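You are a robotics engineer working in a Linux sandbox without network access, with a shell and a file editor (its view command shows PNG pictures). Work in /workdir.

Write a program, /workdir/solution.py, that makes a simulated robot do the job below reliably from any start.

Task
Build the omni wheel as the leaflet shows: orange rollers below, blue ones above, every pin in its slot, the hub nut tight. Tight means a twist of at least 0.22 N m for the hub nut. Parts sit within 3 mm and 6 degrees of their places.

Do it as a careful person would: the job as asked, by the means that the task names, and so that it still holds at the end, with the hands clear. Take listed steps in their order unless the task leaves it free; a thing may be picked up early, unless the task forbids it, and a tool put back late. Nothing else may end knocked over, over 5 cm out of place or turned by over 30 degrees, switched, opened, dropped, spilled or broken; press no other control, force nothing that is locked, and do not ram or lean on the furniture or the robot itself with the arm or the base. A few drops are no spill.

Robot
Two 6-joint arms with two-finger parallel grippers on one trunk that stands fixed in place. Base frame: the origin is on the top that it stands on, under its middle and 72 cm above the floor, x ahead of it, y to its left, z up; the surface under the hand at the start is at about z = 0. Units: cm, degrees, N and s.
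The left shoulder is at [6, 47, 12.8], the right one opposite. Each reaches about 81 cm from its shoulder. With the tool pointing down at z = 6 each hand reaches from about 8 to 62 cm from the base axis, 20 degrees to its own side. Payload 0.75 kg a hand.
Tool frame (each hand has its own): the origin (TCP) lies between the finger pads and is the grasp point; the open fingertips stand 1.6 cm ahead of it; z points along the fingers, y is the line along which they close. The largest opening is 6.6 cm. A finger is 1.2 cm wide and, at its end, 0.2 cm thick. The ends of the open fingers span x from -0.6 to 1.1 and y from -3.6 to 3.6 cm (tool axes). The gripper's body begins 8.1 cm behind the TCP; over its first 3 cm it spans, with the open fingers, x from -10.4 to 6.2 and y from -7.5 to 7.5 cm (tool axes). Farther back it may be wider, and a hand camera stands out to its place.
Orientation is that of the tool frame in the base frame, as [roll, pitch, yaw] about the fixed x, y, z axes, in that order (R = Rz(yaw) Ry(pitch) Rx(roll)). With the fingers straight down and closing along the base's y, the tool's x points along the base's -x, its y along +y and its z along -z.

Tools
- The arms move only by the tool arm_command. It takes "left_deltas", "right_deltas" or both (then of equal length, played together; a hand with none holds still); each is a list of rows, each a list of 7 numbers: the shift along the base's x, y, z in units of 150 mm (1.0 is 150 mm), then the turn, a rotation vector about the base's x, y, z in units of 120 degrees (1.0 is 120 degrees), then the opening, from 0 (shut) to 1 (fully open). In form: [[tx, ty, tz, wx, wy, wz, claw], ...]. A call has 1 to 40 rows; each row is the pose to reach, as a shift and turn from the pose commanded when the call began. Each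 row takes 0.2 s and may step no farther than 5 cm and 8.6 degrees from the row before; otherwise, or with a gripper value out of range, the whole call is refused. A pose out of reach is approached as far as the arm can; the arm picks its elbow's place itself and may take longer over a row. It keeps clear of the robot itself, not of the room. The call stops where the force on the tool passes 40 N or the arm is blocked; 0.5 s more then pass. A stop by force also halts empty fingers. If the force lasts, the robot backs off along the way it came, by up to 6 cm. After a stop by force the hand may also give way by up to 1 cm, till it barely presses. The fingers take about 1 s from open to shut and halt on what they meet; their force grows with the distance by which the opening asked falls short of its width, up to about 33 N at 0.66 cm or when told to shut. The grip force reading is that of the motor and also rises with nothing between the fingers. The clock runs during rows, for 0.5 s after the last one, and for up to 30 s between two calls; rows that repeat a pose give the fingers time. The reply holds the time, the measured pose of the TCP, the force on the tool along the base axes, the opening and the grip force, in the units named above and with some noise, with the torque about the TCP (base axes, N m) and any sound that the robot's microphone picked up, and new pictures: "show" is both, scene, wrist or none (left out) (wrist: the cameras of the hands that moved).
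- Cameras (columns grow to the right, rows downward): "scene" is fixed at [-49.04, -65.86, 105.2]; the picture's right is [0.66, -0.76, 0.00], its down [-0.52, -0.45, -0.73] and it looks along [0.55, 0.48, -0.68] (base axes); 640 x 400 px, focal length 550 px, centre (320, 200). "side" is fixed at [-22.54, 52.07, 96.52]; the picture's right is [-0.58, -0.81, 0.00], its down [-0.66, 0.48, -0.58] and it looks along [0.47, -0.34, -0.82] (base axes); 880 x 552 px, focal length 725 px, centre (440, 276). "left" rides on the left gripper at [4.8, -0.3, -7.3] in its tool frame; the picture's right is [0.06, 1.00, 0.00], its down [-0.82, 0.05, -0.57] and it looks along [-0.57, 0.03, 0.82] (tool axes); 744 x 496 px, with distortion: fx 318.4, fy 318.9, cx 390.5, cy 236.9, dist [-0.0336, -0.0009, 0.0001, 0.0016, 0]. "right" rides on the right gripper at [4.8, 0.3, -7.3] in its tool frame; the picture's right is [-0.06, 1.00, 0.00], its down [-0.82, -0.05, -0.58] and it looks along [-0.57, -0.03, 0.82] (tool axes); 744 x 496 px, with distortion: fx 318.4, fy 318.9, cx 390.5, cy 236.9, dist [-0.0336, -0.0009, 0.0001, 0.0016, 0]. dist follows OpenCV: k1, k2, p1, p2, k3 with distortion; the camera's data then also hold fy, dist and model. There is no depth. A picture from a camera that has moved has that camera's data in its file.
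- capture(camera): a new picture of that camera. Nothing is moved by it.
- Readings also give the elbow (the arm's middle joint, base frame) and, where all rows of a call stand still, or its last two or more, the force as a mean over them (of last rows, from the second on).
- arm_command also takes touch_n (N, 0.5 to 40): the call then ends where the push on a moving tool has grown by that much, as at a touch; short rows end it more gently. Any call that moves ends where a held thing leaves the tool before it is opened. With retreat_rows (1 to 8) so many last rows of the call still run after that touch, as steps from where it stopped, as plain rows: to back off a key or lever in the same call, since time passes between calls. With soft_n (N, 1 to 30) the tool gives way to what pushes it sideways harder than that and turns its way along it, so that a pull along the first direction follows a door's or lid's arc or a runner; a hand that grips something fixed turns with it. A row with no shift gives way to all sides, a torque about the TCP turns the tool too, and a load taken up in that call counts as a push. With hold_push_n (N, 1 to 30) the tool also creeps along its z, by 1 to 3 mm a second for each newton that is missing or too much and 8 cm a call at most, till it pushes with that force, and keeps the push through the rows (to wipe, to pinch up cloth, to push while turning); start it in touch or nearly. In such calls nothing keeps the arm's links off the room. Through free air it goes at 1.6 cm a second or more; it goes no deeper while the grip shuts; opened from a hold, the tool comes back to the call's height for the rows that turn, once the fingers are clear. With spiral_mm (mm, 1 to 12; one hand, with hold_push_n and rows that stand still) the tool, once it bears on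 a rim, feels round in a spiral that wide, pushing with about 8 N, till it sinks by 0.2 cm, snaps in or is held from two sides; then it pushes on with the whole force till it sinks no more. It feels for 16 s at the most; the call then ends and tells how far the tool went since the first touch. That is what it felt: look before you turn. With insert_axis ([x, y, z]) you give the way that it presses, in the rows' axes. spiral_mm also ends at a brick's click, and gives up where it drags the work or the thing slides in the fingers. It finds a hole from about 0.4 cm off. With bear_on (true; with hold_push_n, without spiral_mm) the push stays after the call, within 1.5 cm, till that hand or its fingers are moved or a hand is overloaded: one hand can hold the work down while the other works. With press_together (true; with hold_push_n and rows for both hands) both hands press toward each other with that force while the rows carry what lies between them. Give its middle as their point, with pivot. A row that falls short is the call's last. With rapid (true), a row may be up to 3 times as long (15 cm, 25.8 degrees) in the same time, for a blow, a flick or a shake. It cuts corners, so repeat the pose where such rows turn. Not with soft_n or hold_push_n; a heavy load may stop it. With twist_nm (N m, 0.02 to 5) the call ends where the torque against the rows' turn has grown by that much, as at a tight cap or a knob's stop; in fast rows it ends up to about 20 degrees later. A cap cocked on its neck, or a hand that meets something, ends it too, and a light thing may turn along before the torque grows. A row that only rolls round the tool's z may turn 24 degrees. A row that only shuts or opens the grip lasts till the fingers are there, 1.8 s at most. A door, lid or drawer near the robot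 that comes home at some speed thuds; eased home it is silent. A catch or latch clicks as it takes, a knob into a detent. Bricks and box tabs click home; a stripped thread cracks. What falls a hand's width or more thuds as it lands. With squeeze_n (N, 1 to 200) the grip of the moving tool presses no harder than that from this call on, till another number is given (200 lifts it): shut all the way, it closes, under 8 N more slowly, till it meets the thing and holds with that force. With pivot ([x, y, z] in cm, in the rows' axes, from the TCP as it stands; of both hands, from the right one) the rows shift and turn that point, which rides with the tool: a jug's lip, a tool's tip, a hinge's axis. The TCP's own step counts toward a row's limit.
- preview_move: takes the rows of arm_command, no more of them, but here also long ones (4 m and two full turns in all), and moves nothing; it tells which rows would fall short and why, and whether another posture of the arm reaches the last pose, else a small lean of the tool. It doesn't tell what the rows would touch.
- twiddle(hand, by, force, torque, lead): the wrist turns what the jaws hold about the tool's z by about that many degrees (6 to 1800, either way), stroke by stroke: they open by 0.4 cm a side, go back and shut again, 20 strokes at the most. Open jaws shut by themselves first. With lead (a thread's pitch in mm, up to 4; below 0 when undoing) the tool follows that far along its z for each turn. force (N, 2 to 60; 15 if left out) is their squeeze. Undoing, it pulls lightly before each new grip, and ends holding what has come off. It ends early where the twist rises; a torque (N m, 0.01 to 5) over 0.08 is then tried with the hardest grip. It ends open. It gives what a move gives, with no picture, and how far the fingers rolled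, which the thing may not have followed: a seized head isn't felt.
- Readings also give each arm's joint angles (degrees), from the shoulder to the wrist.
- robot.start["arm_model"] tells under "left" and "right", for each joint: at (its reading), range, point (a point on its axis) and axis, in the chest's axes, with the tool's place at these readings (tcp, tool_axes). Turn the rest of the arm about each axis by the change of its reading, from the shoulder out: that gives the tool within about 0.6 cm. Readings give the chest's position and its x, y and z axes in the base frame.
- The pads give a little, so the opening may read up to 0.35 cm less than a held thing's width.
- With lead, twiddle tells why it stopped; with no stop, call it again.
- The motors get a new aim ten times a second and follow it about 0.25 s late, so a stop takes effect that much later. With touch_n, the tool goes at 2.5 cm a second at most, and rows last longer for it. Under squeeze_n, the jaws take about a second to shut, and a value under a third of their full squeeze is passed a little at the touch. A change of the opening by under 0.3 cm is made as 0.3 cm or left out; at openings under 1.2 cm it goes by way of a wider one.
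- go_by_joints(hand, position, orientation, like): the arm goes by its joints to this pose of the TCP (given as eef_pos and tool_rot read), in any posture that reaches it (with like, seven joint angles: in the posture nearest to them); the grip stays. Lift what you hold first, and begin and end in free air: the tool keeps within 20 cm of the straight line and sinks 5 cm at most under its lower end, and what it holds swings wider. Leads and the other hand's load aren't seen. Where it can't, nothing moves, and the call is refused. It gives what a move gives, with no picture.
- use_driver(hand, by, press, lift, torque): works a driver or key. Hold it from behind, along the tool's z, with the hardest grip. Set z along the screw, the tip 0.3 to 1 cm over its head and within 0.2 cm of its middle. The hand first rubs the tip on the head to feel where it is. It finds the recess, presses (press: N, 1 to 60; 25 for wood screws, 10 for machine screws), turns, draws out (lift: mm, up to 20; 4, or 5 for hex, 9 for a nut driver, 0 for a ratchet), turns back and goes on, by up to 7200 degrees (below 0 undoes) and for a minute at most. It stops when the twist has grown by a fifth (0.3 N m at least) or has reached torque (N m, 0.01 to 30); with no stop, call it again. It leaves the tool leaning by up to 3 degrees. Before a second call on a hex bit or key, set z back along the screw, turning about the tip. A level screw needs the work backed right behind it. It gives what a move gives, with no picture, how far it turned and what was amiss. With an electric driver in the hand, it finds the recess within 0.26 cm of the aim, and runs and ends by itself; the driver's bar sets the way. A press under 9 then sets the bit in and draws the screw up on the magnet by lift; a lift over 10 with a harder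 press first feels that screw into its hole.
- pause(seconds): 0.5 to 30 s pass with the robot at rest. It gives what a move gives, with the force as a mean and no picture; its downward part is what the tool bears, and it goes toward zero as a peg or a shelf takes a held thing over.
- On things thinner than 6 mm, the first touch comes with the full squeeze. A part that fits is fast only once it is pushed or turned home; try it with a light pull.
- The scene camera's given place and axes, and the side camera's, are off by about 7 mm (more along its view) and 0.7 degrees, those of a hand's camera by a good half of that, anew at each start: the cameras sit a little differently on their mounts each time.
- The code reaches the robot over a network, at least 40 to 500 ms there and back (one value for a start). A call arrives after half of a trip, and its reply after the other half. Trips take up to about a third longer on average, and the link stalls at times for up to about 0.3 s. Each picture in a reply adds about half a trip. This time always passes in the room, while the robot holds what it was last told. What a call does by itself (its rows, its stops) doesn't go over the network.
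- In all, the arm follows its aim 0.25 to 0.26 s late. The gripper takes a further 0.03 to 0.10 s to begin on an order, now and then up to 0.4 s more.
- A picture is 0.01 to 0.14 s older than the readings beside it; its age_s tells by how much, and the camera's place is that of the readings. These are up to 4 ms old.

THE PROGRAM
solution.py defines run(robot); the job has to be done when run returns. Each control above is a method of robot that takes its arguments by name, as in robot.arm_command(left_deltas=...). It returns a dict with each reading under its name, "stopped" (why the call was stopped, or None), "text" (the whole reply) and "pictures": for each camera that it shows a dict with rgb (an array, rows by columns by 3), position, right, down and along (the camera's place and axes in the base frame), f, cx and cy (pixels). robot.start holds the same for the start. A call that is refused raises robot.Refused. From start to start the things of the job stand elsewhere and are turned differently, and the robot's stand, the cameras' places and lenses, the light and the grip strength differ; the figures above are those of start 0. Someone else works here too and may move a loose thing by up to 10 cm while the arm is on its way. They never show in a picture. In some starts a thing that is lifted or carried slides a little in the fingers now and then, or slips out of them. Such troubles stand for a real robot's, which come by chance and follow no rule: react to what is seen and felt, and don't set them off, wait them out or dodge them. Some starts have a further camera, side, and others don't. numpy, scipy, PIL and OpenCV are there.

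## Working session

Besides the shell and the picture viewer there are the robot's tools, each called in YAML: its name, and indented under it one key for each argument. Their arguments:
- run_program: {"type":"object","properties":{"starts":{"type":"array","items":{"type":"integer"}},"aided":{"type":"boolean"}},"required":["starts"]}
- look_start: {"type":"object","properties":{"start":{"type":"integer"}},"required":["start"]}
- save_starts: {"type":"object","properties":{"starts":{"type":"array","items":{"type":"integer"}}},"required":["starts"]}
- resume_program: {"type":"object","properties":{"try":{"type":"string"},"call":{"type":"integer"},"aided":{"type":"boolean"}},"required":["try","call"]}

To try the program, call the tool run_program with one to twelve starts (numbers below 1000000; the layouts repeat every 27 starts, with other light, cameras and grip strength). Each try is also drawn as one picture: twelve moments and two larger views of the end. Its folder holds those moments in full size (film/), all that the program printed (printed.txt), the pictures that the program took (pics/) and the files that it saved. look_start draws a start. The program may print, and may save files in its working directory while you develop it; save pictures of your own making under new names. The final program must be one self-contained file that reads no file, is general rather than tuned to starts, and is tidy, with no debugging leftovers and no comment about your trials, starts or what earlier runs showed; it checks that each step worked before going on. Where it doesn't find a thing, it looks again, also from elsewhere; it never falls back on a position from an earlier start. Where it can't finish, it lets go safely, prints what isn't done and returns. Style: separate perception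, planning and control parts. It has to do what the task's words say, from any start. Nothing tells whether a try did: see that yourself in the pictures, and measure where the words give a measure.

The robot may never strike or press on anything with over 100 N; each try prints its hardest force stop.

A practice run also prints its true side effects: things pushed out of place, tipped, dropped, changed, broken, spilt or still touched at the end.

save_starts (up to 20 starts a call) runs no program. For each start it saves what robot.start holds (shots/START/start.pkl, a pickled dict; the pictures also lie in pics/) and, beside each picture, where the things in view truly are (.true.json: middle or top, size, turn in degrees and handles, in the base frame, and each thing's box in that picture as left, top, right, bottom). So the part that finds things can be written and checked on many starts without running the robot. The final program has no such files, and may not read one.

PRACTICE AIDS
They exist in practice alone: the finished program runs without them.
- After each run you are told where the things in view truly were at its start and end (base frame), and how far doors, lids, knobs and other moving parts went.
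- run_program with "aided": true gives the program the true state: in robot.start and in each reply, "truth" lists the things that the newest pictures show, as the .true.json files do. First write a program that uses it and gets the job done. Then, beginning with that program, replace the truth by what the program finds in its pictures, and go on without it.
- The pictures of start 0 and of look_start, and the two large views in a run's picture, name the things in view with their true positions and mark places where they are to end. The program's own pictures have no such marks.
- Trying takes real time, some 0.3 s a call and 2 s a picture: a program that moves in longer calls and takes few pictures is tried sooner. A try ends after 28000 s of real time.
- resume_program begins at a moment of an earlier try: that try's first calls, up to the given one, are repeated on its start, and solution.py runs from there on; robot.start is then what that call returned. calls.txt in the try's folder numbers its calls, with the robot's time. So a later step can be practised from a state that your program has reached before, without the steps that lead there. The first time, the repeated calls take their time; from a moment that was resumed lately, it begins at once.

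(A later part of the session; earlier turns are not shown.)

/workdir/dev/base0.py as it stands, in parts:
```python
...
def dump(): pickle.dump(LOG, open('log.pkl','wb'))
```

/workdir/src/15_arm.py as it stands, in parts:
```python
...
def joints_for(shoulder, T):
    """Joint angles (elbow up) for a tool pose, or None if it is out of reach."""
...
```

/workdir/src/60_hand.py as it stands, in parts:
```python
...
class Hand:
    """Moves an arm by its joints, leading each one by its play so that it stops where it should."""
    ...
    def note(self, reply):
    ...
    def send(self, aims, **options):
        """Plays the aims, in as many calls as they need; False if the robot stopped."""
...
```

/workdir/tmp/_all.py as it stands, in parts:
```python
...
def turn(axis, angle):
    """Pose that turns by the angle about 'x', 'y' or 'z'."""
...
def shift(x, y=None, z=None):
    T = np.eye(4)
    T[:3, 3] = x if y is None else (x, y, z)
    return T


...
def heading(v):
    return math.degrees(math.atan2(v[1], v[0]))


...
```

```bash
cd /workdir && cat src/20_shapes.py src/30_vision.py dev/lib.py dev/build.sh dev/x_cal.py dev/t6.py
```

```text
# ============================================================================
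# Shapes of the parts: edges to look for, and convex solids that hide things
# ============================================================================

def ring(radius, z, sides=6, phase=0.0):
    a = np.radians(phase + 360.0 * np.arange(sides) / sides)
    return np.c_[radius * np.cos(a), radius * np.sin(a), np.full(sides, float(z))]


def hexagon(across_flats, z, phase):
    return ring(across_flats / math.sqrt(3), z, 6, phase)


def at_height(outline, z):
    return np.c_[np.asarray(outline, float)[:, :2], np.full(len(outline), float(z))]


class Shape:
    """Edge samples, round surfaces and convex solids in a part's own frame."""

    def __init__(self, spacing=0.2):
        self.spacing = spacing
        self.points, self.tangents = np.zeros((0, 3)), np.zeros((0, 3))
        self.rounds = []
        self.solids = []

    def add_line(self, corners, closed=False):
        corners = np.asarray(corners, float)
        ends = np.roll(corners, -1, 0) if closed else corners[1:]
        for a, b in zip(corners, ends):
            n = max(1, round(norm(b - a) / self.spacing))
            along = (np.arange(n)[:, None] + 0.5) / n
            self.points = np.vstack([self.points, a + along * (b - a)])
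            self.tangents = np.vstack([self.tangents, np.tile(unit(b - a), (n, 1))])

    def add_circle(self, radius, z, frame=np.eye(4)):
        sides = max(12, round(2 * math.pi * radius / self.spacing))
        self.add_line(apply(frame, ring(radius, z, sides)), closed=True)

    def add_solid(self, *corners):
        planes = ConvexHull(np.vstack(corners)).equations
        self.solids.append(np.unique(planes.round(5), axis=0))

    def add_prism(self, *layers):
        """A convex solid through the given polygons, with all of its edges."""
        for layer in layers:
            self.add_line(layer, closed=True)
        for corners in zip(*layers):
            self.add_line(corners)
        self.add_solid(*layers)

    def add_round(self, profile, frame=np.eye(4)):
        """A convex body of revolution about the frame's z; the profile lists (z, radius)."""
        z, r = np.asarray(profile, float).T
        for z0, z1, r0, r1 in zip(z, z[1:], r, r[1:]):
            n = max(1, round((z1 - z0) / self.spacing))
            along = (np.arange(n) + 0.5) / n
            self.rounds.append((frame, z0 + along * (z1 - z0), r0 + along * (r1 - r0), (r1 - r0) / (z1 - z0)))
        self.add_solid(*[apply(frame, ring(radius, height, 10)) for height, radius in zip(z, r)])

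    def add(self, other, T):
        self.points = np.vstack([self.points, apply(T, other.points)])
        self.tangents = np.vstack([self.tangents, other.tangents @ T[:3, :3].T])
        self.rounds += [(T @ frame, *rest) for frame, *rest in other.rounds]
        self.solids += [planes @ inv(T) for planes in other.solids]
        return self

    def edges(self, eye):
        """Edge samples and outlines of the round surfaces, as seen from a point."""
        points, tangents = [self.points], [self.tangents]
        for frame, z, r, slope in self.rounds:
            e = apply(inv(frame), eye)
            cosine = (r + slope * (e[2] - z)) / max(math.hypot(e[0], e[1]), 1e-6)
            seen = np.abs(cosine) < 0.97
            for side in (-1, 1):
                a = math.atan2(e[1], e[0]) + side * np.arccos(cosine[seen])
                out = np.c_[np.cos(a), np.sin(a), 0 * a]
                points.append(apply(frame, out * r[seen, None] + np.outer(z[seen], (0, 0, 1))))
                tangents.append(unit(out * slope + (0, 0, 1)) @ frame[:3, :3].T)
        return np.vstack(points), np.vstack(tangents)

    def hides(self, eye, points, grow=-0.03):
        """Which points lie behind (or in) the solids, grown by a margin."""
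        hidden = np.zeros(len(points), bool)
        rays = points - eye
        for planes in self.solids:
            rate = rays @ planes[:, :3].T
            room = grow - (planes[:, :3] @ eye + planes[:, 3])
            t = room / np.where(np.abs(rate) < 1e-9, 1e-9, rate)
            enter = np.where(rate < 0, t, 0.0).max(1)
            leave = np.where(rate >= 0, t, 1.0).min(1)
            hidden |= enter < np.minimum(leave, 1.0)
        return hidden


def add_star(shape, z0, z1, phase, slotted, core):
    """Six spokes with wedge-shaped ends; the gaps between them point to phase + k * 60 degrees."""
    mirror = turn("z", 30) @ np.diag([1, -1, 1, 1]) @ turn("z", -30)
    tip = math.sqrt(D['rim'] ** 2 - D['gap'] ** 2)
    spoke = D['spoke'] if slotted else D['spoke2']
    root = (core, (core / 2 + spoke) / math.cos(math.radians(30)) - 2 * spoke / math.cos(math.radians(30)))
    neck = (2 * (D['gap'] * math.cos(math.radians(30)) + spoke), D['gap'])
    half = np.array([root, neck, (tip, D['gap'])])
    arc = ring(D['rim'], 0, 60)[4:7, :2]
    outline = np.vstack([half, arc, apply(mirror, at_height(half[::-1], 0))[:, :2]])
    for k in range(6):
        T = turn("z", phase + 60 * k)
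        low, high = apply(T, at_height(outline, z0)), apply(T, at_height(outline, z1))
        shape.add_line(low)
        for z in (z0, z1):
            shape.add_line(apply(T, [(core, -root[1], z), (core, root[1], z)]))
        for i in (0, 1, 2, 6, 7, 8):
            shape.add_line([low[i], high[i]])
        if slotted:
            for part in (high[:2], high[2:7], high[7:]):
                shape.add_line(part)
            for M in (T, T @ mirror):
                for x0, x1 in ((neck[0], SLOT_RADIUS - 0.35), (SLOT_RADIUS + 0.35, tip)):
                    shape.add_line(apply(M, [(x0, D['gap'], z1 - 0.12), (x1, D['gap'], z1 - 0.12)]))
        else:
            shape.add_line(high)
        shape.add_solid(low[[0, 1, 7, 8]], high[[0, 1, 7, 8]], apply(T, [(0, 0, z0), (0, 0, z1)]))
        shape.add_solid(low[1:8], high[1:8] - (0, 0, 0.1 if slotted else 0))
    shape.add_solid(hexagon(2 * core, z0, phase + 30), hexagon(2 * core, z1, phase + 30))


SLOT_RADIUS = 5.15
D = dict(rim=6.2, gap=1.9, spoke=0.45, spoke2=0.4, core=2.42, hub=1.5, post=1.8, post_z=5.3, post2=1.4, post_z2=5.6, stud=0.5, top=7.6,
         low=1.2, mid0=1.2, mid=2.7, boss=3.0, boss_z=4.05, boss2=2.65, boss_z2=4.3, bore=1.9, z0=0.0, cz0=0.0,
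         cov=0.94, cring=2.3, cbore=3.08, ctop=2.05,
         r0=1.15, r2=0.93, rl=1.75, pin=0.175, pinl=2.4, nut=1.95, nuth=1.6, nuthole=0.53)


def make_hub():
    s = Shape()
    add_star(s, 0, D['hub'], 0, True, D['core'])
    s.add_prism(hexagon(D['post'], D['hub'], 30), hexagon(D['post'], D['post_z'], 30), hexagon(D['post2'], D['post_z2'], 30))
    s.add_round([(D['post_z2'], D['stud']), (D['top'] - 0.1, D['stud'])])
    s.add_circle(D['stud'] - 0.08, D['top'])
    return s


def make_middle():
    s = Shape()
    add_star(s, D['z0'], D['low'], 0, False, D['core'])
    add_star(s, D['mid0'], D['mid'], 30, True, D['core'])
    s.add_solid(ring(D['core'] - 0.1, 0, 12), ring(D['core'] - 0.1, D['mid'], 12))
    s.add_prism(hexagon(D['boss'], D['mid'], 30), hexagon(D['boss'], D['boss_z'], 30), hexagon(D['boss2'], D['boss_z2'], 30))
    s.add_line(hexagon(D['bore'], D['boss_z2'], 30), closed=True)
    return s


def make_cover():
    s = Shape()
    add_star(s, D['cz0'], D['cov'], 30, False, D['cring'] - 0.1)
    s.add_round([(0, D['cring']), (D['ctop'], D['cring'])])
    s.add_circle(D['cring'], D['ctop'])
    s.add_line(hexagon(D['cbore'], D['ctop'], 30), closed=True)
    return s


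def make_roller():
    s = Shape(0.12)
    frame = turn("y", 90)
    x = np.linspace(-1, 1, 9) * (D['rl'] - 0.1)
    s.add_round(np.c_[x, D['r0'] - (D['r0'] - D['r2']) * (x / x[-1]) ** 2], frame)
    for end in (-1, 1):
        s.add_circle(D['r2'] - 0.03, end * (D['rl'] - 0.03), frame)
        s.add_round([(z, D['pin']) for z in sorted((end * D['rl'], end * D['pinl']))], frame)
        s.add_circle(D['pin'], end * D['pinl'], frame)
    return s


def make_nut():
    s = Shape(0.15)
    s.add_round([(0, D['nut']), (D['nuth'], D['nut'])])
    s.add_circle(D['nut'], 0)
    s.add_circle(D['nut'], D['nuth'])
    s.add_circle(D['nuthole'], D['nuth'])
    return s
# ============================================================================
# Perception, part 1: pictures, and fitting a shape's edges to them
# ============================================================================

class View:
    """One picture; self.T is the camera's pose in the base frame."""

    def __init__(self, picture, T=None):
        self.rgb = picture["rgb"]
        self.size = np.array(self.rgb.shape[1::-1])
        self.f = np.array([picture["f"], picture.get("fy", picture["f"])])
        self.centre = np.array([picture["cx"], picture["cy"]])
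        self.dist = np.array(picture.get("dist", np.zeros(5)), float)
        axes = np.c_[picture["right"], picture["down"], picture["along"]]
        self.T = pose(Rotation.from_matrix(axes).as_matrix(), picture["position"]) if T is None else T
        self.blockers = []
        self.tones = np.sqrt(cv2.GaussianBlur(self.rgb.astype(np.float32), (0, 0), 0.6) + 6.0)

    @property
    def eye(self):
        return self.T[:3, 3]

    def pixels(self, points):
        """Pixels of base-frame points, and whether they are in the picture."""
        p = apply(inv(self.T), points)
        x, y = (p[..., :2] / np.maximum(p[..., 2:], 1e-3)).T
        k1, k2, p1, p2, _ = self.dist
        r2 = np.minimum(x * x + y * y, 4.0)
        gain = 1 + k1 * r2 + k2 * r2 * r2
        bent = np.stack([x * gain + 2 * p1 * x * y + p2 * (r2 + 2 * x * x),
                         y * gain + p1 * (r2 + 2 * y * y) + 2 * p2 * x * y]).T
        uv = bent * self.f + self.centre
        return uv, (p[..., 2] > 0.5) & (uv > 3).all(-1) & (uv < self.size - 4).all(-1)

    def rays(self, uv):
        K = np.array([[self.f[0], 0, self.centre[0]], [0, self.f[1], self.centre[1]], [0, 0, 1]])
        xy = cv2.undistortPoints(np.asarray(uv, float).reshape(-1, 1, 2), K, self.dist)[:, 0]
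        return unit(np.c_[xy, np.ones(len(xy))] @ self.T[:3, :3].T)

    def on_plane(self, uv, z):
        rays = self.rays(uv)
        return self.eye + rays * ((z - self.eye[2]) / np.minimum(rays[:, 2:], -1e-3))

    def sample(self, image, uv):
        uv = np.asarray(uv, np.float32)
        flat = uv.reshape(-1, 2)
        flat = np.pad(flat, ((0, -len(flat) % 1024), (0, 0))).reshape(-1, 1024, 2)
        values = cv2.remap(image, flat, None, cv2.INTER_LINEAR, borderMode=cv2.BORDER_REPLICATE)
        return values.reshape(-1, *image.shape[2:])[:uv.size // 2].reshape(uv.shape[:-1] + image.shape[2:])

    def sees(self, points, others=()):
        """Which base-frame points are in the picture and not behind a known thing."""
        seen = self.pixels(points)[1]
        for shape, T in [*self.blockers, *others]:
            back = inv(T)
            seen[seen] = ~shape.hides(apply(back, self.eye), apply(back, points[seen]), grow=0.08)
        return seen


def visible_edges(view, shape, T, others=()):
    eye = apply(inv(T), view.eye)
    points, tangents = shape.edges(eye)
    keep = np.linalg.norm(np.cross(tangents, unit(points - eye)), axis=1) > 0.3
    keep[keep] = view.sees(apply(T, points[keep]), others)
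    keep[keep] = ~shape.hides(eye, points[keep])
    return points[keep], tangents[keep]


def edge_normals(view, T, points, tangents):
    uv = view.pixels(apply(T, points))[0]
    along = unit(view.pixels(apply(T, points + 0.02 * tangents))[0] - uv)
    return uv, along[:, ::-1] * (1, -1)


def edge_candidates(view, uv, normals, reach):
    """For each sample, the offsets (px) and strengths of the picture's edges along its normal."""
    steps = np.arange(-reach - 1.5, reach + 1.6, 1.0)
    sideways = normals[:, ::-1] * (1, -1)
    line = uv[:, None] + steps[:, None] * normals[:, None]
    profile = sum(view.sample(view.tones, line + k * sideways[:, None]) for k in (-1.3, 0, 1.3)) / 3
    slope = np.linalg.norm(np.diff(profile, axis=1), axis=2)
    before, here, after = slope[:, :-2], slope[:, 1:-1], slope[:, 2:]
    peak = (here >= before) & (here > after)
    offsets = steps[1:-2] + 0.5 + 0.5 * (before - after) / np.minimum(before - 2 * here + after, -1e-6) * peak
    return offsets, peak * np.clip((here - 0.2) / 0.8, 0, 1) * (0.6 + 0.4 * np.minimum(here / 2.5, 1))


@dataclass
class Fit:
    T: np.ndarray
    support: float   # share of the expected edges that the picture has
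    count: int       # number of edge samples in view


def fit_shape(view, shape, T, spread, reach=8, others=(), expected=None):
    """Pose near T at which the shape's edges lie on the picture's.

    spread holds the uncertainty of the expected pose (T, if none is given): three shifts and
    three turns, in the shape's own axes.
    """
    back = inv(T if expected is None else expected)
    stiffness = np.diag(1 / np.square(spread))
    support, points = 0.0, []
    for window in (reach, max(3, reach // 2), 3):
        points, tangents = visible_edges(view, shape, T, others)
        if len(points) < 8:
            return Fit(T, 0.0, len(points))
        uv, normals = edge_normals(view, T, points, tangents)
        offsets, strength = edge_candidates(view, uv, normals, window)
        nudges = np.eye(6) * 1e-2
        J = np.stack([((view.pixels(apply(T @ from_vector(n), points))[0] - uv) * normals).sum(1) * 1e2
                      for n in nudges], 1)
        drift, step = to_vector(back @ T), np.zeros(6)
        for sigma in np.geomspace(max(window / 2, 1), max(window / 5, 0.7), 6):
            miss = offsets - (J @ step)[:, None]
            w = strength * np.exp(-0.5 * (miss / sigma) ** 2)
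            w /= w.sum(1, keepdims=True) + 0.15
            gain = 0.15 / sigma ** 2
            H = gain * (J.T * w.sum(1)) @ J + stiffness
            step = np.linalg.solve(H, gain * J.T @ (w * offsets).sum(1) - stiffness @ drift)
        T = T @ from_vector(step)
        miss = offsets - (J @ step)[:, None]
        support = float((np.minimum(strength * 2, 1) * np.exp(-0.5 * (miss / 0.9) ** 2)).max(1).mean())
    return Fit(T, support, len(points))
import glob, pickle, sys, os, json, time
sys.path.insert(0,'/workdir/dev')
from mont import montage
_src=''.join(open(f).read()+'\n\n' for f in sorted(glob.glob('/workdir/src/[0-8]*.py')))
open('/workdir/tmp/_all.py','w').write(_src)
exec(compile(_src,'/workdir/tmp/_all.py','exec'))
np.set_printoptions(suppress=True,linewidth=200,precision=2)
def overlay(view,items,scale=3,gam=0.7,crop=True,flip=True,pad=15):
    im=(255*(view.rgb[...,::-1]/255.)**gam).astype(np.uint8)
    im=cv2.resize(im,None,fx=scale,fy=scale,interpolation=cv2.INTER_CUBIC); allp=[]
    for k,it in enumerate(items):
        shape,T=it[:2]; others=it[2] if len(it)>2 else ()
        p,t=visible_edges(view,shape,T,others)
        if not len(p): continue
        uv=(view.pixels(apply(T,p))[0]+0.5)*scale-0.5; allp.append(uv)
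        for u in uv: cv2.circle(im,(int(u[0]*16),int(u[1]*16)),int(16*max(0.6,scale/3)),[(0,0,255),(0,255,0),(255,0,255),(255,255,0)][k%4],-1,cv2.LINE_AA,4)
    if crop and allp:
        a=np.vstack(allp); lo=np.maximum(a.min(0)-pad*scale,0).astype(int); hi=(a.max(0)+pad*scale).astype(int)
        im=im[lo[1]:hi[1],lo[0]:hi[0]]
    return np.ascontiguousarray(im[::-1,::-1] if flip else im)
def load(run,name='log.pkl'):
    d=sorted(glob.glob(f'/workdir/runs/{run}*'))[-1] if run else sorted(glob.glob('/workdir/runs/*'))[-1]
    return pickle.load(open(f'{d}/{name}','rb'))
#!/bin/bash
# usage: build.sh [main file]  -> solution.py
cd /workdir
M=${1:-src/90_main.py}
python3 - "$M" <<'PY'
import glob,sys
parts=[open(f).read().strip('\n') for f in sorted(glob.glob('src/[0-8]*.py'))+sys.argv[1].split(',')]
open('solution.py','w').write('\n\n\n'.join(parts)+'\n')
PY
python3 -c "import ast;ast.parse(open('/workdir/solution.py').read())"
import pickle
np.set_printoptions(suppress=True,linewidth=200,precision=2)
def down(p,yaw=0,pitch=0,roll=0): return shift(p)@turn('z',yaw)@turn('y',pitch)@turn('x',roll)@turn('y',180)
def run(robot):
    H={s:Hand(robot,s) for s in ('left','right')}; LOG=[]; REC=[]
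    truth=robot.start['truth']; get=lambda n:[t for t in truth if t['name']==n][0]
    rng=np.random.default_rng(1)
    def snap(h,name):
        r=robot.capture(camera=h.side)
        LOG.append(dict(side=h.side,q=h.q.copy(),pic=r['pictures'][h.side],read={k:v for k,v in h.reply.items() if k!='pictures'},name=name,thing=get(name),shoulder=h.shoulder))
    def park(h): h.follow([joints_for(h.shoulder,down([25,36*np.sign(h.shoulder[1]),24]))])
    for h in H.values(): park(h)
    for h in H.values():
        for name,n in (('wheel hub',9),('middle plate' if h.side=='left' else 'cover plate',4)):
            c=np.array(get(name)['centre']); c[2]=0
            for k in range(n):
                while True:
                    yaw=heading(c-h.shoulder)+rng.uniform(-150,150)
                    T=down(c+[0,0,rng.uniform(11,15)],yaw,rng.uniform(-5,22),rng.uniform(-15,15))@shift(rng.uniform(1,4),0,0)
                    q=joints_for(h.shoulder,T)
                    if q is not None and q[2]>28 and 25<q[4]<118 and abs(q[5])<160 and apply(T,[-10.4,0,-10])[0]<49 and T[0,3]<42: break
                h.follow([q]); snap(h,name)
                if k%3==0:
                    for step in (0.1,0.3,0.3,1.0):
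                        d=rng.normal(size=3); d*=step/norm(d)
                        tgt=shift(d)@chain(h.shoulder,h.q)[6]; qt=joints_for(h.shoulder,tgt); es=[]
                        for it in range(3):
                            h.follow([qt],pace=0.5); e=chain(h.shoulder,h.q)[6][:3,3]-tgt[:3,3]; es.append(e)
                            REC.append(dict(step=step,it=it,e=e,qe=h.q-qt,bias=h.bias.copy(),play=h.play.copy()))
                        q0=h.q; h.note(robot.pause(seconds=2))
                        print(h.side,step,*es,'creep',chain(h.shoulder,h.q)[6][:3,3]-chain(h.shoulder,q0)[6][:3,3])
                    print('   ',h.q.round(0),h.bias,h.play)
            park(h)
    pickle.dump(LOG,open('log.pkl','wb')); pickle.dump(REC,open('rec.pkl','wb'))
from lib import *
def tool(r,s): return pose(Rotation.from_euler('xyz',r[s+'_tool_rot'],degrees=True).as_matrix(),r[s+'_eef_pos'])
P=dict(ax=.81,ay=.02,az=1.6,bx=-.14,by=.01,bz=1.55,fx=-2.2,fy=.42,ox=2.02,oy=2.05)
def fingers(op):
    s=Shape(0.1)
    for sd in (-1,1):
        c=np.array([(P['ox'],P['oy'],-3.6),(P['ax'],P['ay'],P['az']),(P['bx'],P['by'],P['bz']),(P['fx'],P['fy'],-3.6)])
        s.add_line((c+(0,op/2,0))*(1,sd,1))
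    return s
data=[]
for l in load('005')[:5]: data.append((l['pic'],l['read'],l['side']))
for s in range(27):
    d=pickle.load(open(f'/workdir/shots/{s}/start.pkl','rb'))
    for side in ('left','right'): data.append((d['pictures'][side],d,side))
V=[];S=[];rng=np.random.default_rng(0)
for pic,r,side in data:
    v=View(pic); M=inv(tool(r,side))@v.T; v.T=np.eye(4); V.append((v,M,r[side+'_opening']))
def fit(k,T,reach):
    v,M,op=V[k]; return fit_shape(v,Shape().add(fingers(op),inv(M)),T,[1,1,1,.5,.5,.5],reach,expected=np.eye(4))
for k in range(len(V)):
    v,M,op=V[k]; sh=Shape().add(fingers(op),inv(M))
    best=max((fit_shape(v,sh,shift(rng.normal(size=3)*.45),[1,1,1,.5,.5,.5],16,expected=np.eye(4)) for i in range(25)),key=lambda f:f.support)
    S.append(best.T)
def ev(idx): 
    F=[fit(k,S[k],4) for k in idx]; return np.mean([f.support for f in F]),F
idx=list(range(0,25)); best,F=ev(idx); print(best)
for steps in ([-.1,-.05,.05,.1],[-.1,-.05,.05,.1],[-.03,.03],[-.015,.015]):
    for k in 'fx fy ox oy ay bx by bz'.split():
        v0=P[k]; bv=v0
        for d in steps:
            P[k]=v0+d; s,F2=ev(idx)
            if s>best: best,bv,F=s,P[k],F2
        P[k]=bv
        for i,f in zip(idx,F): S[i]=f.T
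    print(round(best,3),{k:round(v,2) for k,v in P.items()})
_,F=ev(range(len(V)))
off=np.array([np.r_[(M@inv(f.T))[:3,3]-M[:3,3],rotvec(M@inv(f.T)@inv(M)),f.support] for f,(v,M,op) in zip(F,V)])
print(off[:12]); print(off[5:].mean(0),off[5:].std(0),np.sort(off[:,6])[:8],np.abs(off).max(0))
```

```bash
cd /workdir && cat runs/006_start0/printed.txt | cut -c1-200; ls runs/006_start0; head -20 runs/006_start0/calls.txt | cut -c1-300
```

```text
left 0.1 [-0.1   0.   -0.05] [-0.08 -0.   -0.03] [-0.06 -0.01 -0.  ] creep [ 0.01 -0.03  0.03]
left 0.3 [-0.1   0.13 -0.37] [ 0.13 -0.17  0.21] [-0.06 -0.03 -0.05] creep [ 0.01  0.01 -0.01]
left 0.3 [-0.09  0.05  0.03] [-0.01 -0.05 -0.1 ] [ 0.08  0.04 -0.08] creep [-0.01  0.    0.03]
left 1.0 [ 0.02  0.07 -0.24] [ 0.05 -0.11  0.14] [-0.11  0.17 -0.21] creep [ 0.01 -0.04  0.05]
    [-64.  17.  86.  13.  80. -12.] [-0.23 -0.23 -0.26  0.64 -0.05 -0.68] [0.12 1.09 0.49 0.22 0.14 0.23]
left 0.1 [ 0.05 -0.13  0.3 ] [-0.04  0.08  0.06] [-0.05  0.08  0.02] creep [ 0.01 -0.01  0.02]
left 0.3 [ 0.02  0.03 -0.07] [ 0.03 -0.02 -0.  ] [-0.05  0.1  -0.16] creep [ 0.01 -0.03  0.06]
left 0.3 [ 0.05 -0.05 -0.05] [ 0.04 -0.    0.04] [-0.04  0.07 -0.1 ] creep [ 0.04 -0.03  0.1 ]
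left 1.0 [ 0.06 -0.01  0.23] [-0.   -0.01  0.03] [ 0.02 -0.03  0.12] creep [ 0.    0.01 -0.02]
    [-66.  28.  74.  18.  90.  58.] [-0.42 -1.15  1.1   1.21 -1.56 -1.05] [0.09 1.17 0.36 0.05 0.2  0.19]
left 0.1 [-0.03 -0.03  0.03] [-0.05 -0.01  0.05] [-0.03  0.01 -0.03] creep [ 0.01 -0.02  0.05]
left 0.3 [-0.02  0.    0.15] [0.04 0.05 0.13] [-0.03  0.05 -0.  ] creep [ 0.01 -0.01  0.03]
left 0.3 [-0.01 -0.05 -0.02] [ 0.06 -0.06  0.19] [-0.    0.11  0.07] creep [ 0.02 -0.03  0.04]
left 1.0 [-0.04 -0.03 -0.1 ] [ 0.14  0.   -0.03] [ 0.05  0.02 -0.  ] creep [-0.   -0.02  0.06]
    [-61.  19.  87.  17.  66.  86.] [-0.39 -1.29  1.41  1.54 -2.36 -1.63] [0.12 1.17 0.33 0.13 0.1  0.16]
left 0.1 [0.05 0.08 0.04] [ 0.05 -0.03  0.27] [-0.04  0.08 -0.02] creep [-0.01 -0.01 -0.01]
left 0.3 [-0.05  0.01 -0.03] [-0.03  0.02 -0.01] [-0.02 -0.02 -0.  ] creep [0.01 0.03 0.02]
left 0.3 [ 0.01  0.07 -0.06] [0.07 0.01 0.14] [-0.13 -0.01 -0.12] creep [0.01 0.   0.02]
left 1.0 [-0.02  0.01 -0.01] [0.12 0.07 0.15] [0.05 0.   0.09] creep [-0.03  0.02 -0.02]
    [ 10.  -4. 113.   2.  64.  75.] [-0.57 -0.69  1.17  1.37 -2.17 -1.35] [0.15 1.03 0.37 0.12 0.16 0.17]
left 0.1 [ 0.06 -0.05  0.17] [-0.04  0.02 -0.09] [-0.02  0.01 -0.01] creep [0.02 0.04 0.08]
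left 0.3 [-0.03 -0.03 -0.14] [ 0.01  0.02 -0.01] [0.03 0.02 0.02] creep [-0.   -0.   -0.02]
left 0.3 [0.04 0.04 0.04] [-0.02 -0.08  0.02] [-0.04 -0.08  0.05] creep [0.03 0.02 0.02]
left 1.0 [0.05 0.06 0.02] [0.05 0.03 0.02] [0.01 0.03 0.02] creep [-0.   -0.03  0.01]
    [  6.  -3. 113.   3.  66. -84.] [ 0.5  -0.    0.16 -0.75 -0.58  0.81] [0.14 0.95 0.34 0.12 0.15 0.16]
right 0.1 [-0.08  0.05  0.07] [-0.09  0.04  0.03] [-0.15 -0.07 -0.3 ] creep [0.03 0.03 0.05]
right 0.3 [ 0.07 -0.14 -0.06] [0.11 0.2  0.01] [-0.01 -0.08 -0.41] creep [-0.01 -0.   -0.04]
right 0.3 [-0.1  -0.08 -0.97] [-0.05 -0.   -0.38] [ 0.01  0.07 -0.07] creep [-0.03  0.01 -0.  ]
right 1.0 [-0.16  0.04 -0.12] [-0.04 -0.01  0.37] [-0.05  0.09 -0.1 ] creep [-0.01 -0.03 -0.09]
    [ 66.  43.  49.  -3.  78. -65.] [ 0.34 -1.89  1.26 -1.13 -2.    0.63] [0.1  0.92 0.15 0.14 0.2  0.24]
right 0.1 [ 0.04  0.06 -0.21] [ 0.11 -0.11 -0.13] [-0.02  0.   -0.38] creep [0.01 0.   0.1 ]
right 0.3 [-0.14 -0.05  0.06] [-0.   -0.04 -0.05] [0.01 0.   0.59] creep [0.01 0.02 0.04]
right 0.3 [-0.08 -0.01 -0.69] [-0.03  0.03 -0.55] [-0.   -0.01  0.11] creep [0.   0.   0.03]
right 1.0 [0.12 0.01 0.11] [-0.03 -0.08 -0.08] [-0.01  0.    0.23] creep [-0.01  0.01  0.02]
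    [ 67.  45.  44.  -4.  85. -24.] [ 0.34 -0.85 -0.38 -1.   -0.44  0.51] [0.09 1.21 0.11 0.22 0.06 0.21]
right 0.1 [-0.02 -0.12 -0.11] [-0.04 -0.09 -0.14] [-0.05  0.05 -0.07] creep [ 0.   -0.   -0.03]
right 0.3 [-0.04  0.13 -1.49] [ 0.01  0.13 -0.96] [ 0.03 -0.06 -0.25] creep [-0.   -0.01  0.31]
right 0.3 [-0.03  0.01 -0.05] [ 0.07 -0.08  0.33] [-0.08  0.04  0.46] creep [ 0.   -0.01 -0.02]
right 1.0 [0.04 0.12 0.06] [-0.01  0.09 -0.56] [-0.02 -0.13  0.25] creep [0.02 0.02 0.09]
    [  68.   45.   30.  -11.   85. -118.] [ 0.02 -4.02  5.29 -0.46 -4.6   0.84] [0.12 1.07 0.03 0.27 0.04 0.15]
right 0.1 [ 0.01 -0.07 -0.05] [-0.12 -0.08 -0.07] [-0.11 -0.07 -0.18] creep [ 0.01  0.01 -0.01]
right 0.3 [-0.02  0.03  0.25] [-0.03  0.11  0.01] [-0.06 -0.03  0.  ] creep [-0.01 -0.01 -0.01]
right 0.3 [-0.17 -0.07 -0.29] [-0.17 -0.15 -0.08] [-0.13 -0.09 -0.2 ] creep [0.03 0.02 0.03]
right 1.0 [0.04 0.07 0.07] [0.08 0.1  0.16] [-0.05 -0.03 -0.06] creep [-0.02 -0.02 -0.02]
    [ 44. -26. 140. -18.  72. -61.] [ 1.08  0.25  0.97 -1.16 -1.8   2.05] [0.08 0.67 0.23 0.28 0.18 0.13]
right 0.1 [-0.01  0.02 -0.02] [-0.03  0.04  0.01] [-0.01  0.03  0.02] creep [0.03 0.01 0.03]
right 0.3 [0.   0.04 0.08] [-0.   -0.03  0.04] [ 0.   -0.05 -0.06] creep [0.01 0.01 0.02]
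right 0.3 [-0.07 -0.03 -0.08] [-0.05  0.01 -0.04] [-0.01  0.02 -0.01] creep [0.   0.   0.01]
right 1.0 [-0.   -0.01 -0.  ] [-0.02 -0.    0.01] [-0.01  0.    0.02] creep [-0.  0. -0.]
    [ 32. -28. 137. -10.  68. -85.] [ 0.96 -0.22  1.07 -0.99 -2.17  1.74] [0.08 0.6  0.31 0.3  0.21 0.1 ]
calls.txt
film
film.png
log.pkl
pics
printed.txt
rec.pkl
solution.py
1 2.8 s arm_command
2 5.7 s arm_command
3 9.3 s arm_command
4 9.5 s capture
5 11.2 s arm_command
6 12.8 s arm_command
7 14.5 s arm_command
8 17.1 s pause
9 18.7 s arm_command
10 20.3 s arm_command
11 22.0 s arm_command
12 24.6 s pause
13 26.5 s arm_command
14 28.1 s arm_command
15 29.8 s arm_command
16 32.4 s pause
17 34.4 s arm_command
18 36.0 s arm_command
19 37.7 s arm_command
20 40.3 s pause
```

View /workdir/start0/pics/000_scene.png

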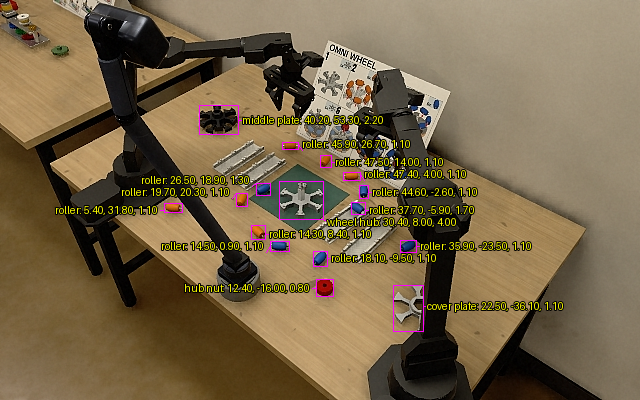

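View /workdir/start0/pics/000_side.png

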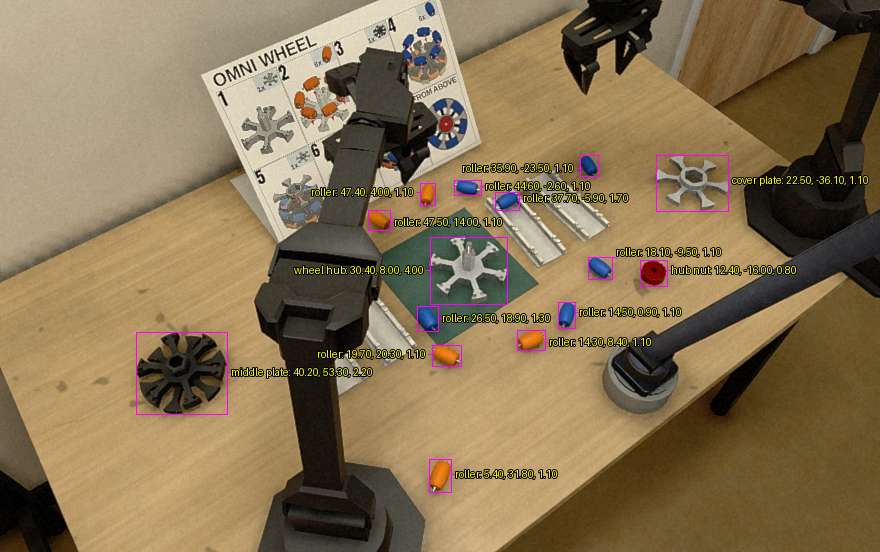

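```bash
cd /workdir && cat > dev/x_fric.py <<'EOF'
import pickle
np.set_printoptions(suppress=True,linewidth=200,precision=2)
def down(p,yaw=0,pitch=0,roll=0): return shift(p)@turn('z',yaw)@turn('y',pitch)@turn('x',roll)@turn('y',180)
def run(robot):
    H={s:Hand(robot,s) for s in ('left','right')}; LOG=[]
    rng=np.random.default_rng(2)
    def log(h,kind): LOG.append(dict(side=h.side,kind=kind,aim=h.aim.copy(),q=h.q.copy(),shoulder=h.shoulder,read={k:v for k,v in h.reply.items() if k not in('pictures','truth')}))
    def go(h,aims,kind,hold=2):
        h.send(list(aims)+[aims[-1]]*hold); log(h,kind)
    for h in H.values():
        log(h,'start'); print(h.reply['text'][:900])
    for h in H.values():
        T=down([25,36*np.sign(h.shoulder[1]),24])
        if h.side=='left':
            h.note(robot.go_by_joints(hand='left',position=T[:3,3].tolist(),orientation=Rotation.from_matrix(T[:3,:3]).as_euler('xyz',degrees=True).tolist()))
            h.aim=joints_for(h.shoulder,T); log(h,'gbj'); print(h.reply['text'][:900])
            print(robot.preview_move(left_deltas=[[0,0,0.1,0,0,0,1]])['text'])
        else: go(h,[joints_for(h.shoulder,T)],'big')
    for h in H.values():
        s=np.sign(h.shoulder[1])
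        for k in range(14):
            while True:
                c=np.array([rng.uniform(12,38),s*rng.uniform(-5,45),rng.uniform(13,20)])
                T=down(c,heading(c-h.shoulder)+rng.uniform(-150,150),rng.uniform(-12,12),rng.uniform(-12,12))
                q=joints_for(h.shoulder,T)
                if q is not None and q[2]>35 and 25<q[4]<118 and abs(q[5])<160 and math.hypot(*c[:2])>24 and math.hypot(*(c-h.shoulder)[:2])>22: break
            go(h,[q],'big')
            if k%3==0:
                h.note(robot.pause(seconds=2)); log(h,'pause')
                h.note(robot.pause(seconds=4)); log(h,'pause')
                sg=rng.choice([-1,1],6)
                for a in [.3,.6,.9,1.2,1.5,1.8,2.1,1.8,1.5,1.2,.9,.6,.3,0,-.3,-.6,-.9,-1.2]:
                    go(h,[q+a*sg*np.array([.3,1.6,.7,.35,.4,.4])],'stair',1)
            else:
                for i in range(2):
                    go(h,[q+rng.normal(size=6)*[1,2.5,1.5,1,1,1]],'mid')
        go(h,[joints_for(h.shoulder,down([25,36*s,24]))],'big')
    print(h.reply['text'])
    pickle.dump(LOG,open('log.pkl','wb'))
EOF
dev/build.sh dev/x_fric.py
```

```text
(no output)
```

run_program:
  starts: [0,2]
  aided: true

```text
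start 0: the program ran to its end; ended at 441 s after 282 calls; force stops 0; side effects: none; picture: runs/007_start0/film.png
truly, at the start (base frame, cm): wheel hub middle [30.4, 8.0, 4.0], turned -170.0 degrees; middle plate middle [40.2, 53.3, 2.2], turned -69.0 degrees; cover plate middle [22.5, -36.1, 1.1], turned -20.0 degrees; roller middle [47.4, 4.0, 1.1], turned 135.0 degrees; roller middle [19.7, 20.3, 1.1], turned -154.0 degrees; roller middle [14.3, 8.4, 1.1], turned 82.0 degrees; roller middle [47.5, 14.0, 1.1], turned 16.0 degrees; roller middle [45.9, 26.7, 1.1], turned 135.0 degrees; roller middle [5.4, 31.8, 1.1], turned -58.0 degrees; roller middle [44.6, -2.6, 1.1], turned 38.0 degrees; roller middle [26.5, 18.9, 1.3], turned -10.0 degrees; roller middle [37.7, -5.9, 1.7], turned -95.0 degrees; roller middle [18.1, -9.5, 1.1], turned 6.0 degrees; roller middle [14.5, 0.9, 1.1], turned -55.0 degrees; roller middle [35.9, -23.5, 1.1], turned 162.0 degrees; hub nut middle [12.4, -16.0, 0.8], turned 50.0 degrees
truly, at the end (base frame, cm): wheel hub middle [30.4, 8.0, 4.0], turned -170.0 degrees; middle plate middle [40.2, 53.3, 2.2], turned -69.0 degrees; cover plate middle [22.5, -36.1, 1.1], turned -20.0 degrees; roller middle [47.4, 4.0, 1.1], turned 135.0 degrees; roller middle [19.7, 20.3, 1.1], turned -154.0 degrees; roller middle [14.3, 8.4, 1.1], turned 82.0 degrees; roller middle [47.5, 14.0, 1.1], turned 16.0 degrees; roller middle [45.9, 26.7, 1.1], turned 135.0 degrees; roller middle [5.4, 31.8, 1.1], turned -58.0 degrees; roller middle [44.6, -2.6, 1.1], turned 38.0 degrees; roller middle [26.5, 18.9, 1.3], turned -10.0 degrees; roller middle [37.7, -5.9, 1.7], turned -95.0 degrees; roller middle [18.1, -9.5, 1.1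], turned 6.0 degrees; roller middle [14.5, 0.9, 1.1], turned -55.0 degrees; roller middle [35.9, -23.5, 1.1], turned 162.0 degrees; hub nut middle [12.4, -16.0, 0.8], turned 50.0 degrees
wrist_torque: [-0.01, -0.01, -0.02]
right_opening: 6.59
right_grasp_force: 0.1
right_joint angles: [50.3, 9.9, 0.0, 67.3, 0.1, 103.4, 50.1]
right_elbow: [13.08, -38.5, 41.29]
chest position: [-0.0, -0.0, 12.81]
chest axes: [[1.0, 0.0004, 0.0], [-0.0004, 1.0, 0.0], [0.0, 0.0, 1.0]]
time_s: 0.0
left_eef_pos: [37.37, 18.83, 22.05]
left_tool_rot: [179.6, -0.4, -180.0]
left_ft_force: [-0.7, -0.7, 0.7]
left_wrist_torque: [0.02, 0.0, 0.01]
left_opening: 6.59
left_grasp_force: 0.0
left_joint angles: [41.9, 12.7, 0.0, 74.8, 0.0, 93.1, 41.9]
left_elbow: [15.19, 38.72, 40.8]
right_eef_pos: [31.57, -16.09, 28.0]
right_tool_rot: [-179.6, -0.4, -179.8]
right_ft_force: [0.3, -0.1, 0.1]
right_wrist_torque: [-0.01, -0.01, -0.02]
right_opening: 6.59
right_grasp_force: 0.1
right_joint angles: [50.3, 9.9, 0.0, 67.3, 0.1, 103.4, 50.1]
right_elbow: [13.08, -38.5, 41.29]
chest position: [-0.0, -0.0, 12.81]
chest axes: [[1.0, 0.0004, 0.0], [-0.0004, 1.0, 0.0], [0.0, 0.0, 1.0]]
time_s: 1.6
left_eef_pos: [25.33, 35.67, 23.59]
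left_tool_rot: [179.7, -0.8, -179.8]
left_ft_force: [6.3, -5.0, 3.2]
left_wrist_torque: [-0.17, -0.22, 0.03]
left_opening: 6.59
left_grasp_force: 0.1
left_joint angles: [30.3, -25.0, 0.0, 113.0, 0.1, 92.9, 30.5]
left_elbow: [-0.3, 50.69, 42.5]
right_eef_pos: [31.56, -16.09, 28.01]
right_tool_rot: [-179.6, -0.4, -179.8]
right_ft_force: [-1.9, -4.0, -2.5]
right_wrist_torque: [0.15, -0.09, 0.03]
right_opening: 6.59
right_grasp_force: 0.0
right_joint angles: [50.4, 10.0, 0.0, 67.2, 0.1, 103.4, 50.1]
right_elbow: [13.08, -38.5, 41.29]
chest position: [-0.0, -0.0, 12.81]
chest axes: [[1.0, 0.0001, 0.0], [-0.0001, 1.0, 0.0], [0.0, 0.0, 1.0]]
every row is in reach
time_s: 440.4
left_eef_pos: [24.92, 35.95, 23.71]
left_tool_rot: [179.7, -0.4, -180.0]
left_ft_force: [-0.3, 0.3, 0.3]
left_mean force: [0.26, 0.07, 0.18]
left_wrist_torque: [0.01, -0.02, 0.03]
left_opening: 6.59
left_grasp_force: 0.1
left_joint angles: [30.4, -26.1, 0.0, 113.6, 0.0, 93.1, 30.3]
left_elbow: [-0.8, 51.01, 42.4]
right_eef_pos: [25.14, -35.93, 24.24]
right_tool_rot: [179.6, 0.0, -179.8]
right_ft_force: [7.1, 3.8, 3.6]
right_mean force: [6.51, 3.95, 3.68]
right_wrist_torque: [0.1, -0.03, 0.03]
right_opening: 6.59
right_grasp_force: 0.0
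right_joint angles: [29.7, -26.2, 0.0, 112.6, 0.3, 93.4, 29.5]
right_elbow: [-0.78, -50.89, 42.39]
right joints allow a turn about the tool's z of: [140.0, -200.0]
chest position: [-0.0, -0.0, 12.81]
chest axes: [[1.0, 0.0, 0.0], [0.0, 1.0, 0.0], [0.0, 0.0, 1.0]]

start 2: the program ran to its end; ended at 475 s after 282 calls; force stops 0; side effects: none; picture: runs/007_start2/film.png
truly, at the start (base frame, cm): wheel hub middle [32.5, -2.2, 4.0], turned 21.0 degrees; middle plate middle [35.7, 46.6, 2.2], turned -4.0 degrees; cover plate middle [25.9, -39.5, 1.1], turned -98.0 degrees; roller middle [45.0, 22.5, 1.1], turned -173.0 degrees; roller middle [6.3, 13.7, 1.1], turned 94.0 degrees; roller middle [46.3, -7.7, 1.1], turned 109.0 degrees; roller middle [39.8, 33.5, 1.1], turned -93.0 degrees; roller middle [10.9, 1.3, 1.1], turned -178.0 degrees; roller middle [46.0, 12.8, 1.1], turned -120.0 degrees; roller middle [45.7, -16.1, 1.1], turned -152.0 degrees; roller middle [13.1, -24.9, 1.1], turned 3.0 degrees; roller middle [46.1, -24.4, 1.1], turned 40.0 degrees; roller middle [47.2, 0.5, 1.1], turned -83.0 degrees; roller middle [12.1, -12.8, 1.1], turned 169.0 degrees; roller middle [16.8, -7.1, 1.1], turned 54.0 degrees; hub nut middle [49.4, -34.6, 0.8], turned -170.0 degrees
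truly, at the end (base frame, cm): wheel hub middle [32.5, -2.2, 4.0], turned 21.0 degrees; middle plate middle [35.7, 46.6, 2.2], turned -4.0 degrees; cover plate middle [25.9, -39.5, 1.1], turned -98.0 degrees; roller middle [45.0, 22.5, 1.1], turned -173.0 degrees; roller middle [6.3, 13.7, 1.1], turned 94.0 degrees; roller middle [46.3, -7.7, 1.1], turned 109.0 degrees; roller middle [39.8, 33.5, 1.1], turned -93.0 degrees; roller middle [10.9, 1.3, 1.1], turned -178.0 degrees; roller middle [46.0, 12.8, 1.1], turned -120.0 degrees; roller middle [45.7, -16.1, 1.1], turned -152.0 degrees; roller middle [13.1, -24.9, 1.1], turned 3.0 degrees; roller middle [46.1, -24.4, 1.1], turned 40.0 degrees; roller middle [47.2, 0.5, 1.1], turned -83.0 degrees; roller middle [12.1, -12.8, 1.1], turned 169.0 degrees; roller middle [16.8, -7.1, 1.1], turned 54.0 degrees; hub nut middle [49.4, -34.6, 0.8], turned -170.0 degrees
, -0.2, -0.6]
right_wrist_torque: [0.03, 0.0, -0.04]
right_opening: 6.61
right_grasp_force: 0.1
right_joint angles: [50.3, 8.0, 0.0, 81.4, 0.0, 91.2, 50.1]
right_elbow: [12.41, -39.31, 41.69]
chest position: [-0.0, 0.01, 12.8]
chest axes: [[1.0, 0.0004, 0.0], [-0.0004, 1.0, 0.0], [0.0, 0.0, 1.0]]
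time_s: 0.0
left_eef_pos: [26.05, 12.77, 29.4]
left_tool_rot: [179.5, -0.4, 180.0]
left_ft_force: [-0.6, 0.1, -0.6]
left_wrist_torque: [0.01, -0.03, 0.02]
left_opening: 6.61
left_grasp_force: 0.1
left_joint angles: [59.6, 9.8, 0.0, 64.6, 0.1, 106.1, 59.6]
left_elbow: [11.5, 37.52, 41.3]
right_eef_pos: [31.46, -16.33, 22.06]
right_tool_rot: [-179.6, -0.3, -179.8]
right_ft_force: [-0.4, -0.2, -0.6]
right_wrist_torque: [0.03, 0.0, -0.04]
right_opening: 6.61
right_grasp_force: 0.1
right_joint angles: [50.3, 8.0, 0.0, 81.4, 0.0, 91.2, 50.1]
right_elbow: [12.41, -39.31, 41.69]
chest position: [-0.0, 0.01, 12.8]
chest axes: [[1.0, 0.0004, 0.0], [-0.0004, 1.0, 0.0], [0.0, 0.0, 1.0]]
time_s: 1.9
left_eef_pos: [25.15, 35.76, 23.61]
left_tool_rot: [179.4, -1.2, 179.9]
left_ft_force: [5.9, -3.8, 6.3]
left_wrist_torque: [0.14, 0.3, 0.01]
left_opening: 6.61
left_grasp_force: 0.1
left_joint angles: [30.3, -25.0, 0.0, 113.0, 0.1, 93.4, 30.2]
left_elbow: [-0.29, 50.72, 42.48]
right_eef_pos: [31.45, -16.34, 22.06]
right_tool_rot: [-179.6, -0.3, -179.8]
right_ft_force: [-0.4, -0.5, -0.4]
right_wrist_torque: [0.04, 0.07, 0.0]
right_opening: 6.61
right_grasp_force: 0.0
right_joint angles: [50.3, 8.0, 0.0, 81.4, 0.0, 91.2, 50.1]
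right_elbow: [12.41, -39.31, 41.69]
chest position: [-0.0, 0.01, 12.8]
chest axes: [[1.0, 0.0, 0.0], [0.0, 1.0, 0.0], [0.0, 0.0, 1.0]]
every row is in reach
time_s: 474.5
left_eef_pos: [25.02, 36.01, 23.67]
left_tool_rot: [179.6, -0.5, -179.9]
left_ft_force: [0.0, -0.5, 0.5]
left_mean force: [0.0, -0.31, -0.23]
left_wrist_torque: [-0.01, 0.0, -0.01]
left_opening: 6.61
left_grasp_force: 0.0
left_joint angles: [30.1, -26.0, 0.0, 113.6, 0.0, 93.1, 30.1]
left_elbow: [-0.71, 50.91, 42.4]
right_eef_pos: [25.26, -35.84, 24.3]
right_tool_rot: [179.4, 0.0, -179.7]
right_ft_force: [6.3, 5.1, 3.3]
right_mean force: [6.18, 4.34, 3.04]
right_wrist_torque: [0.18, -0.23, 0.04]
right_opening: 6.61
right_grasp_force: 0.1
right_joint angles: [29.7, -26.0, 0.0, 112.4, 0.5, 93.3, 29.4]
right_elbow: [-0.77, -50.9, 42.4]
right joints allow a turn about the tool's z of: [140.0, -200.0]
chest position: [-0.0, 0.01, 12.8]
chest axes: [[1.0, 0.0, 0.0], [0.0, 1.0, 0.0], [0.0, 0.0, 1.0]]
```

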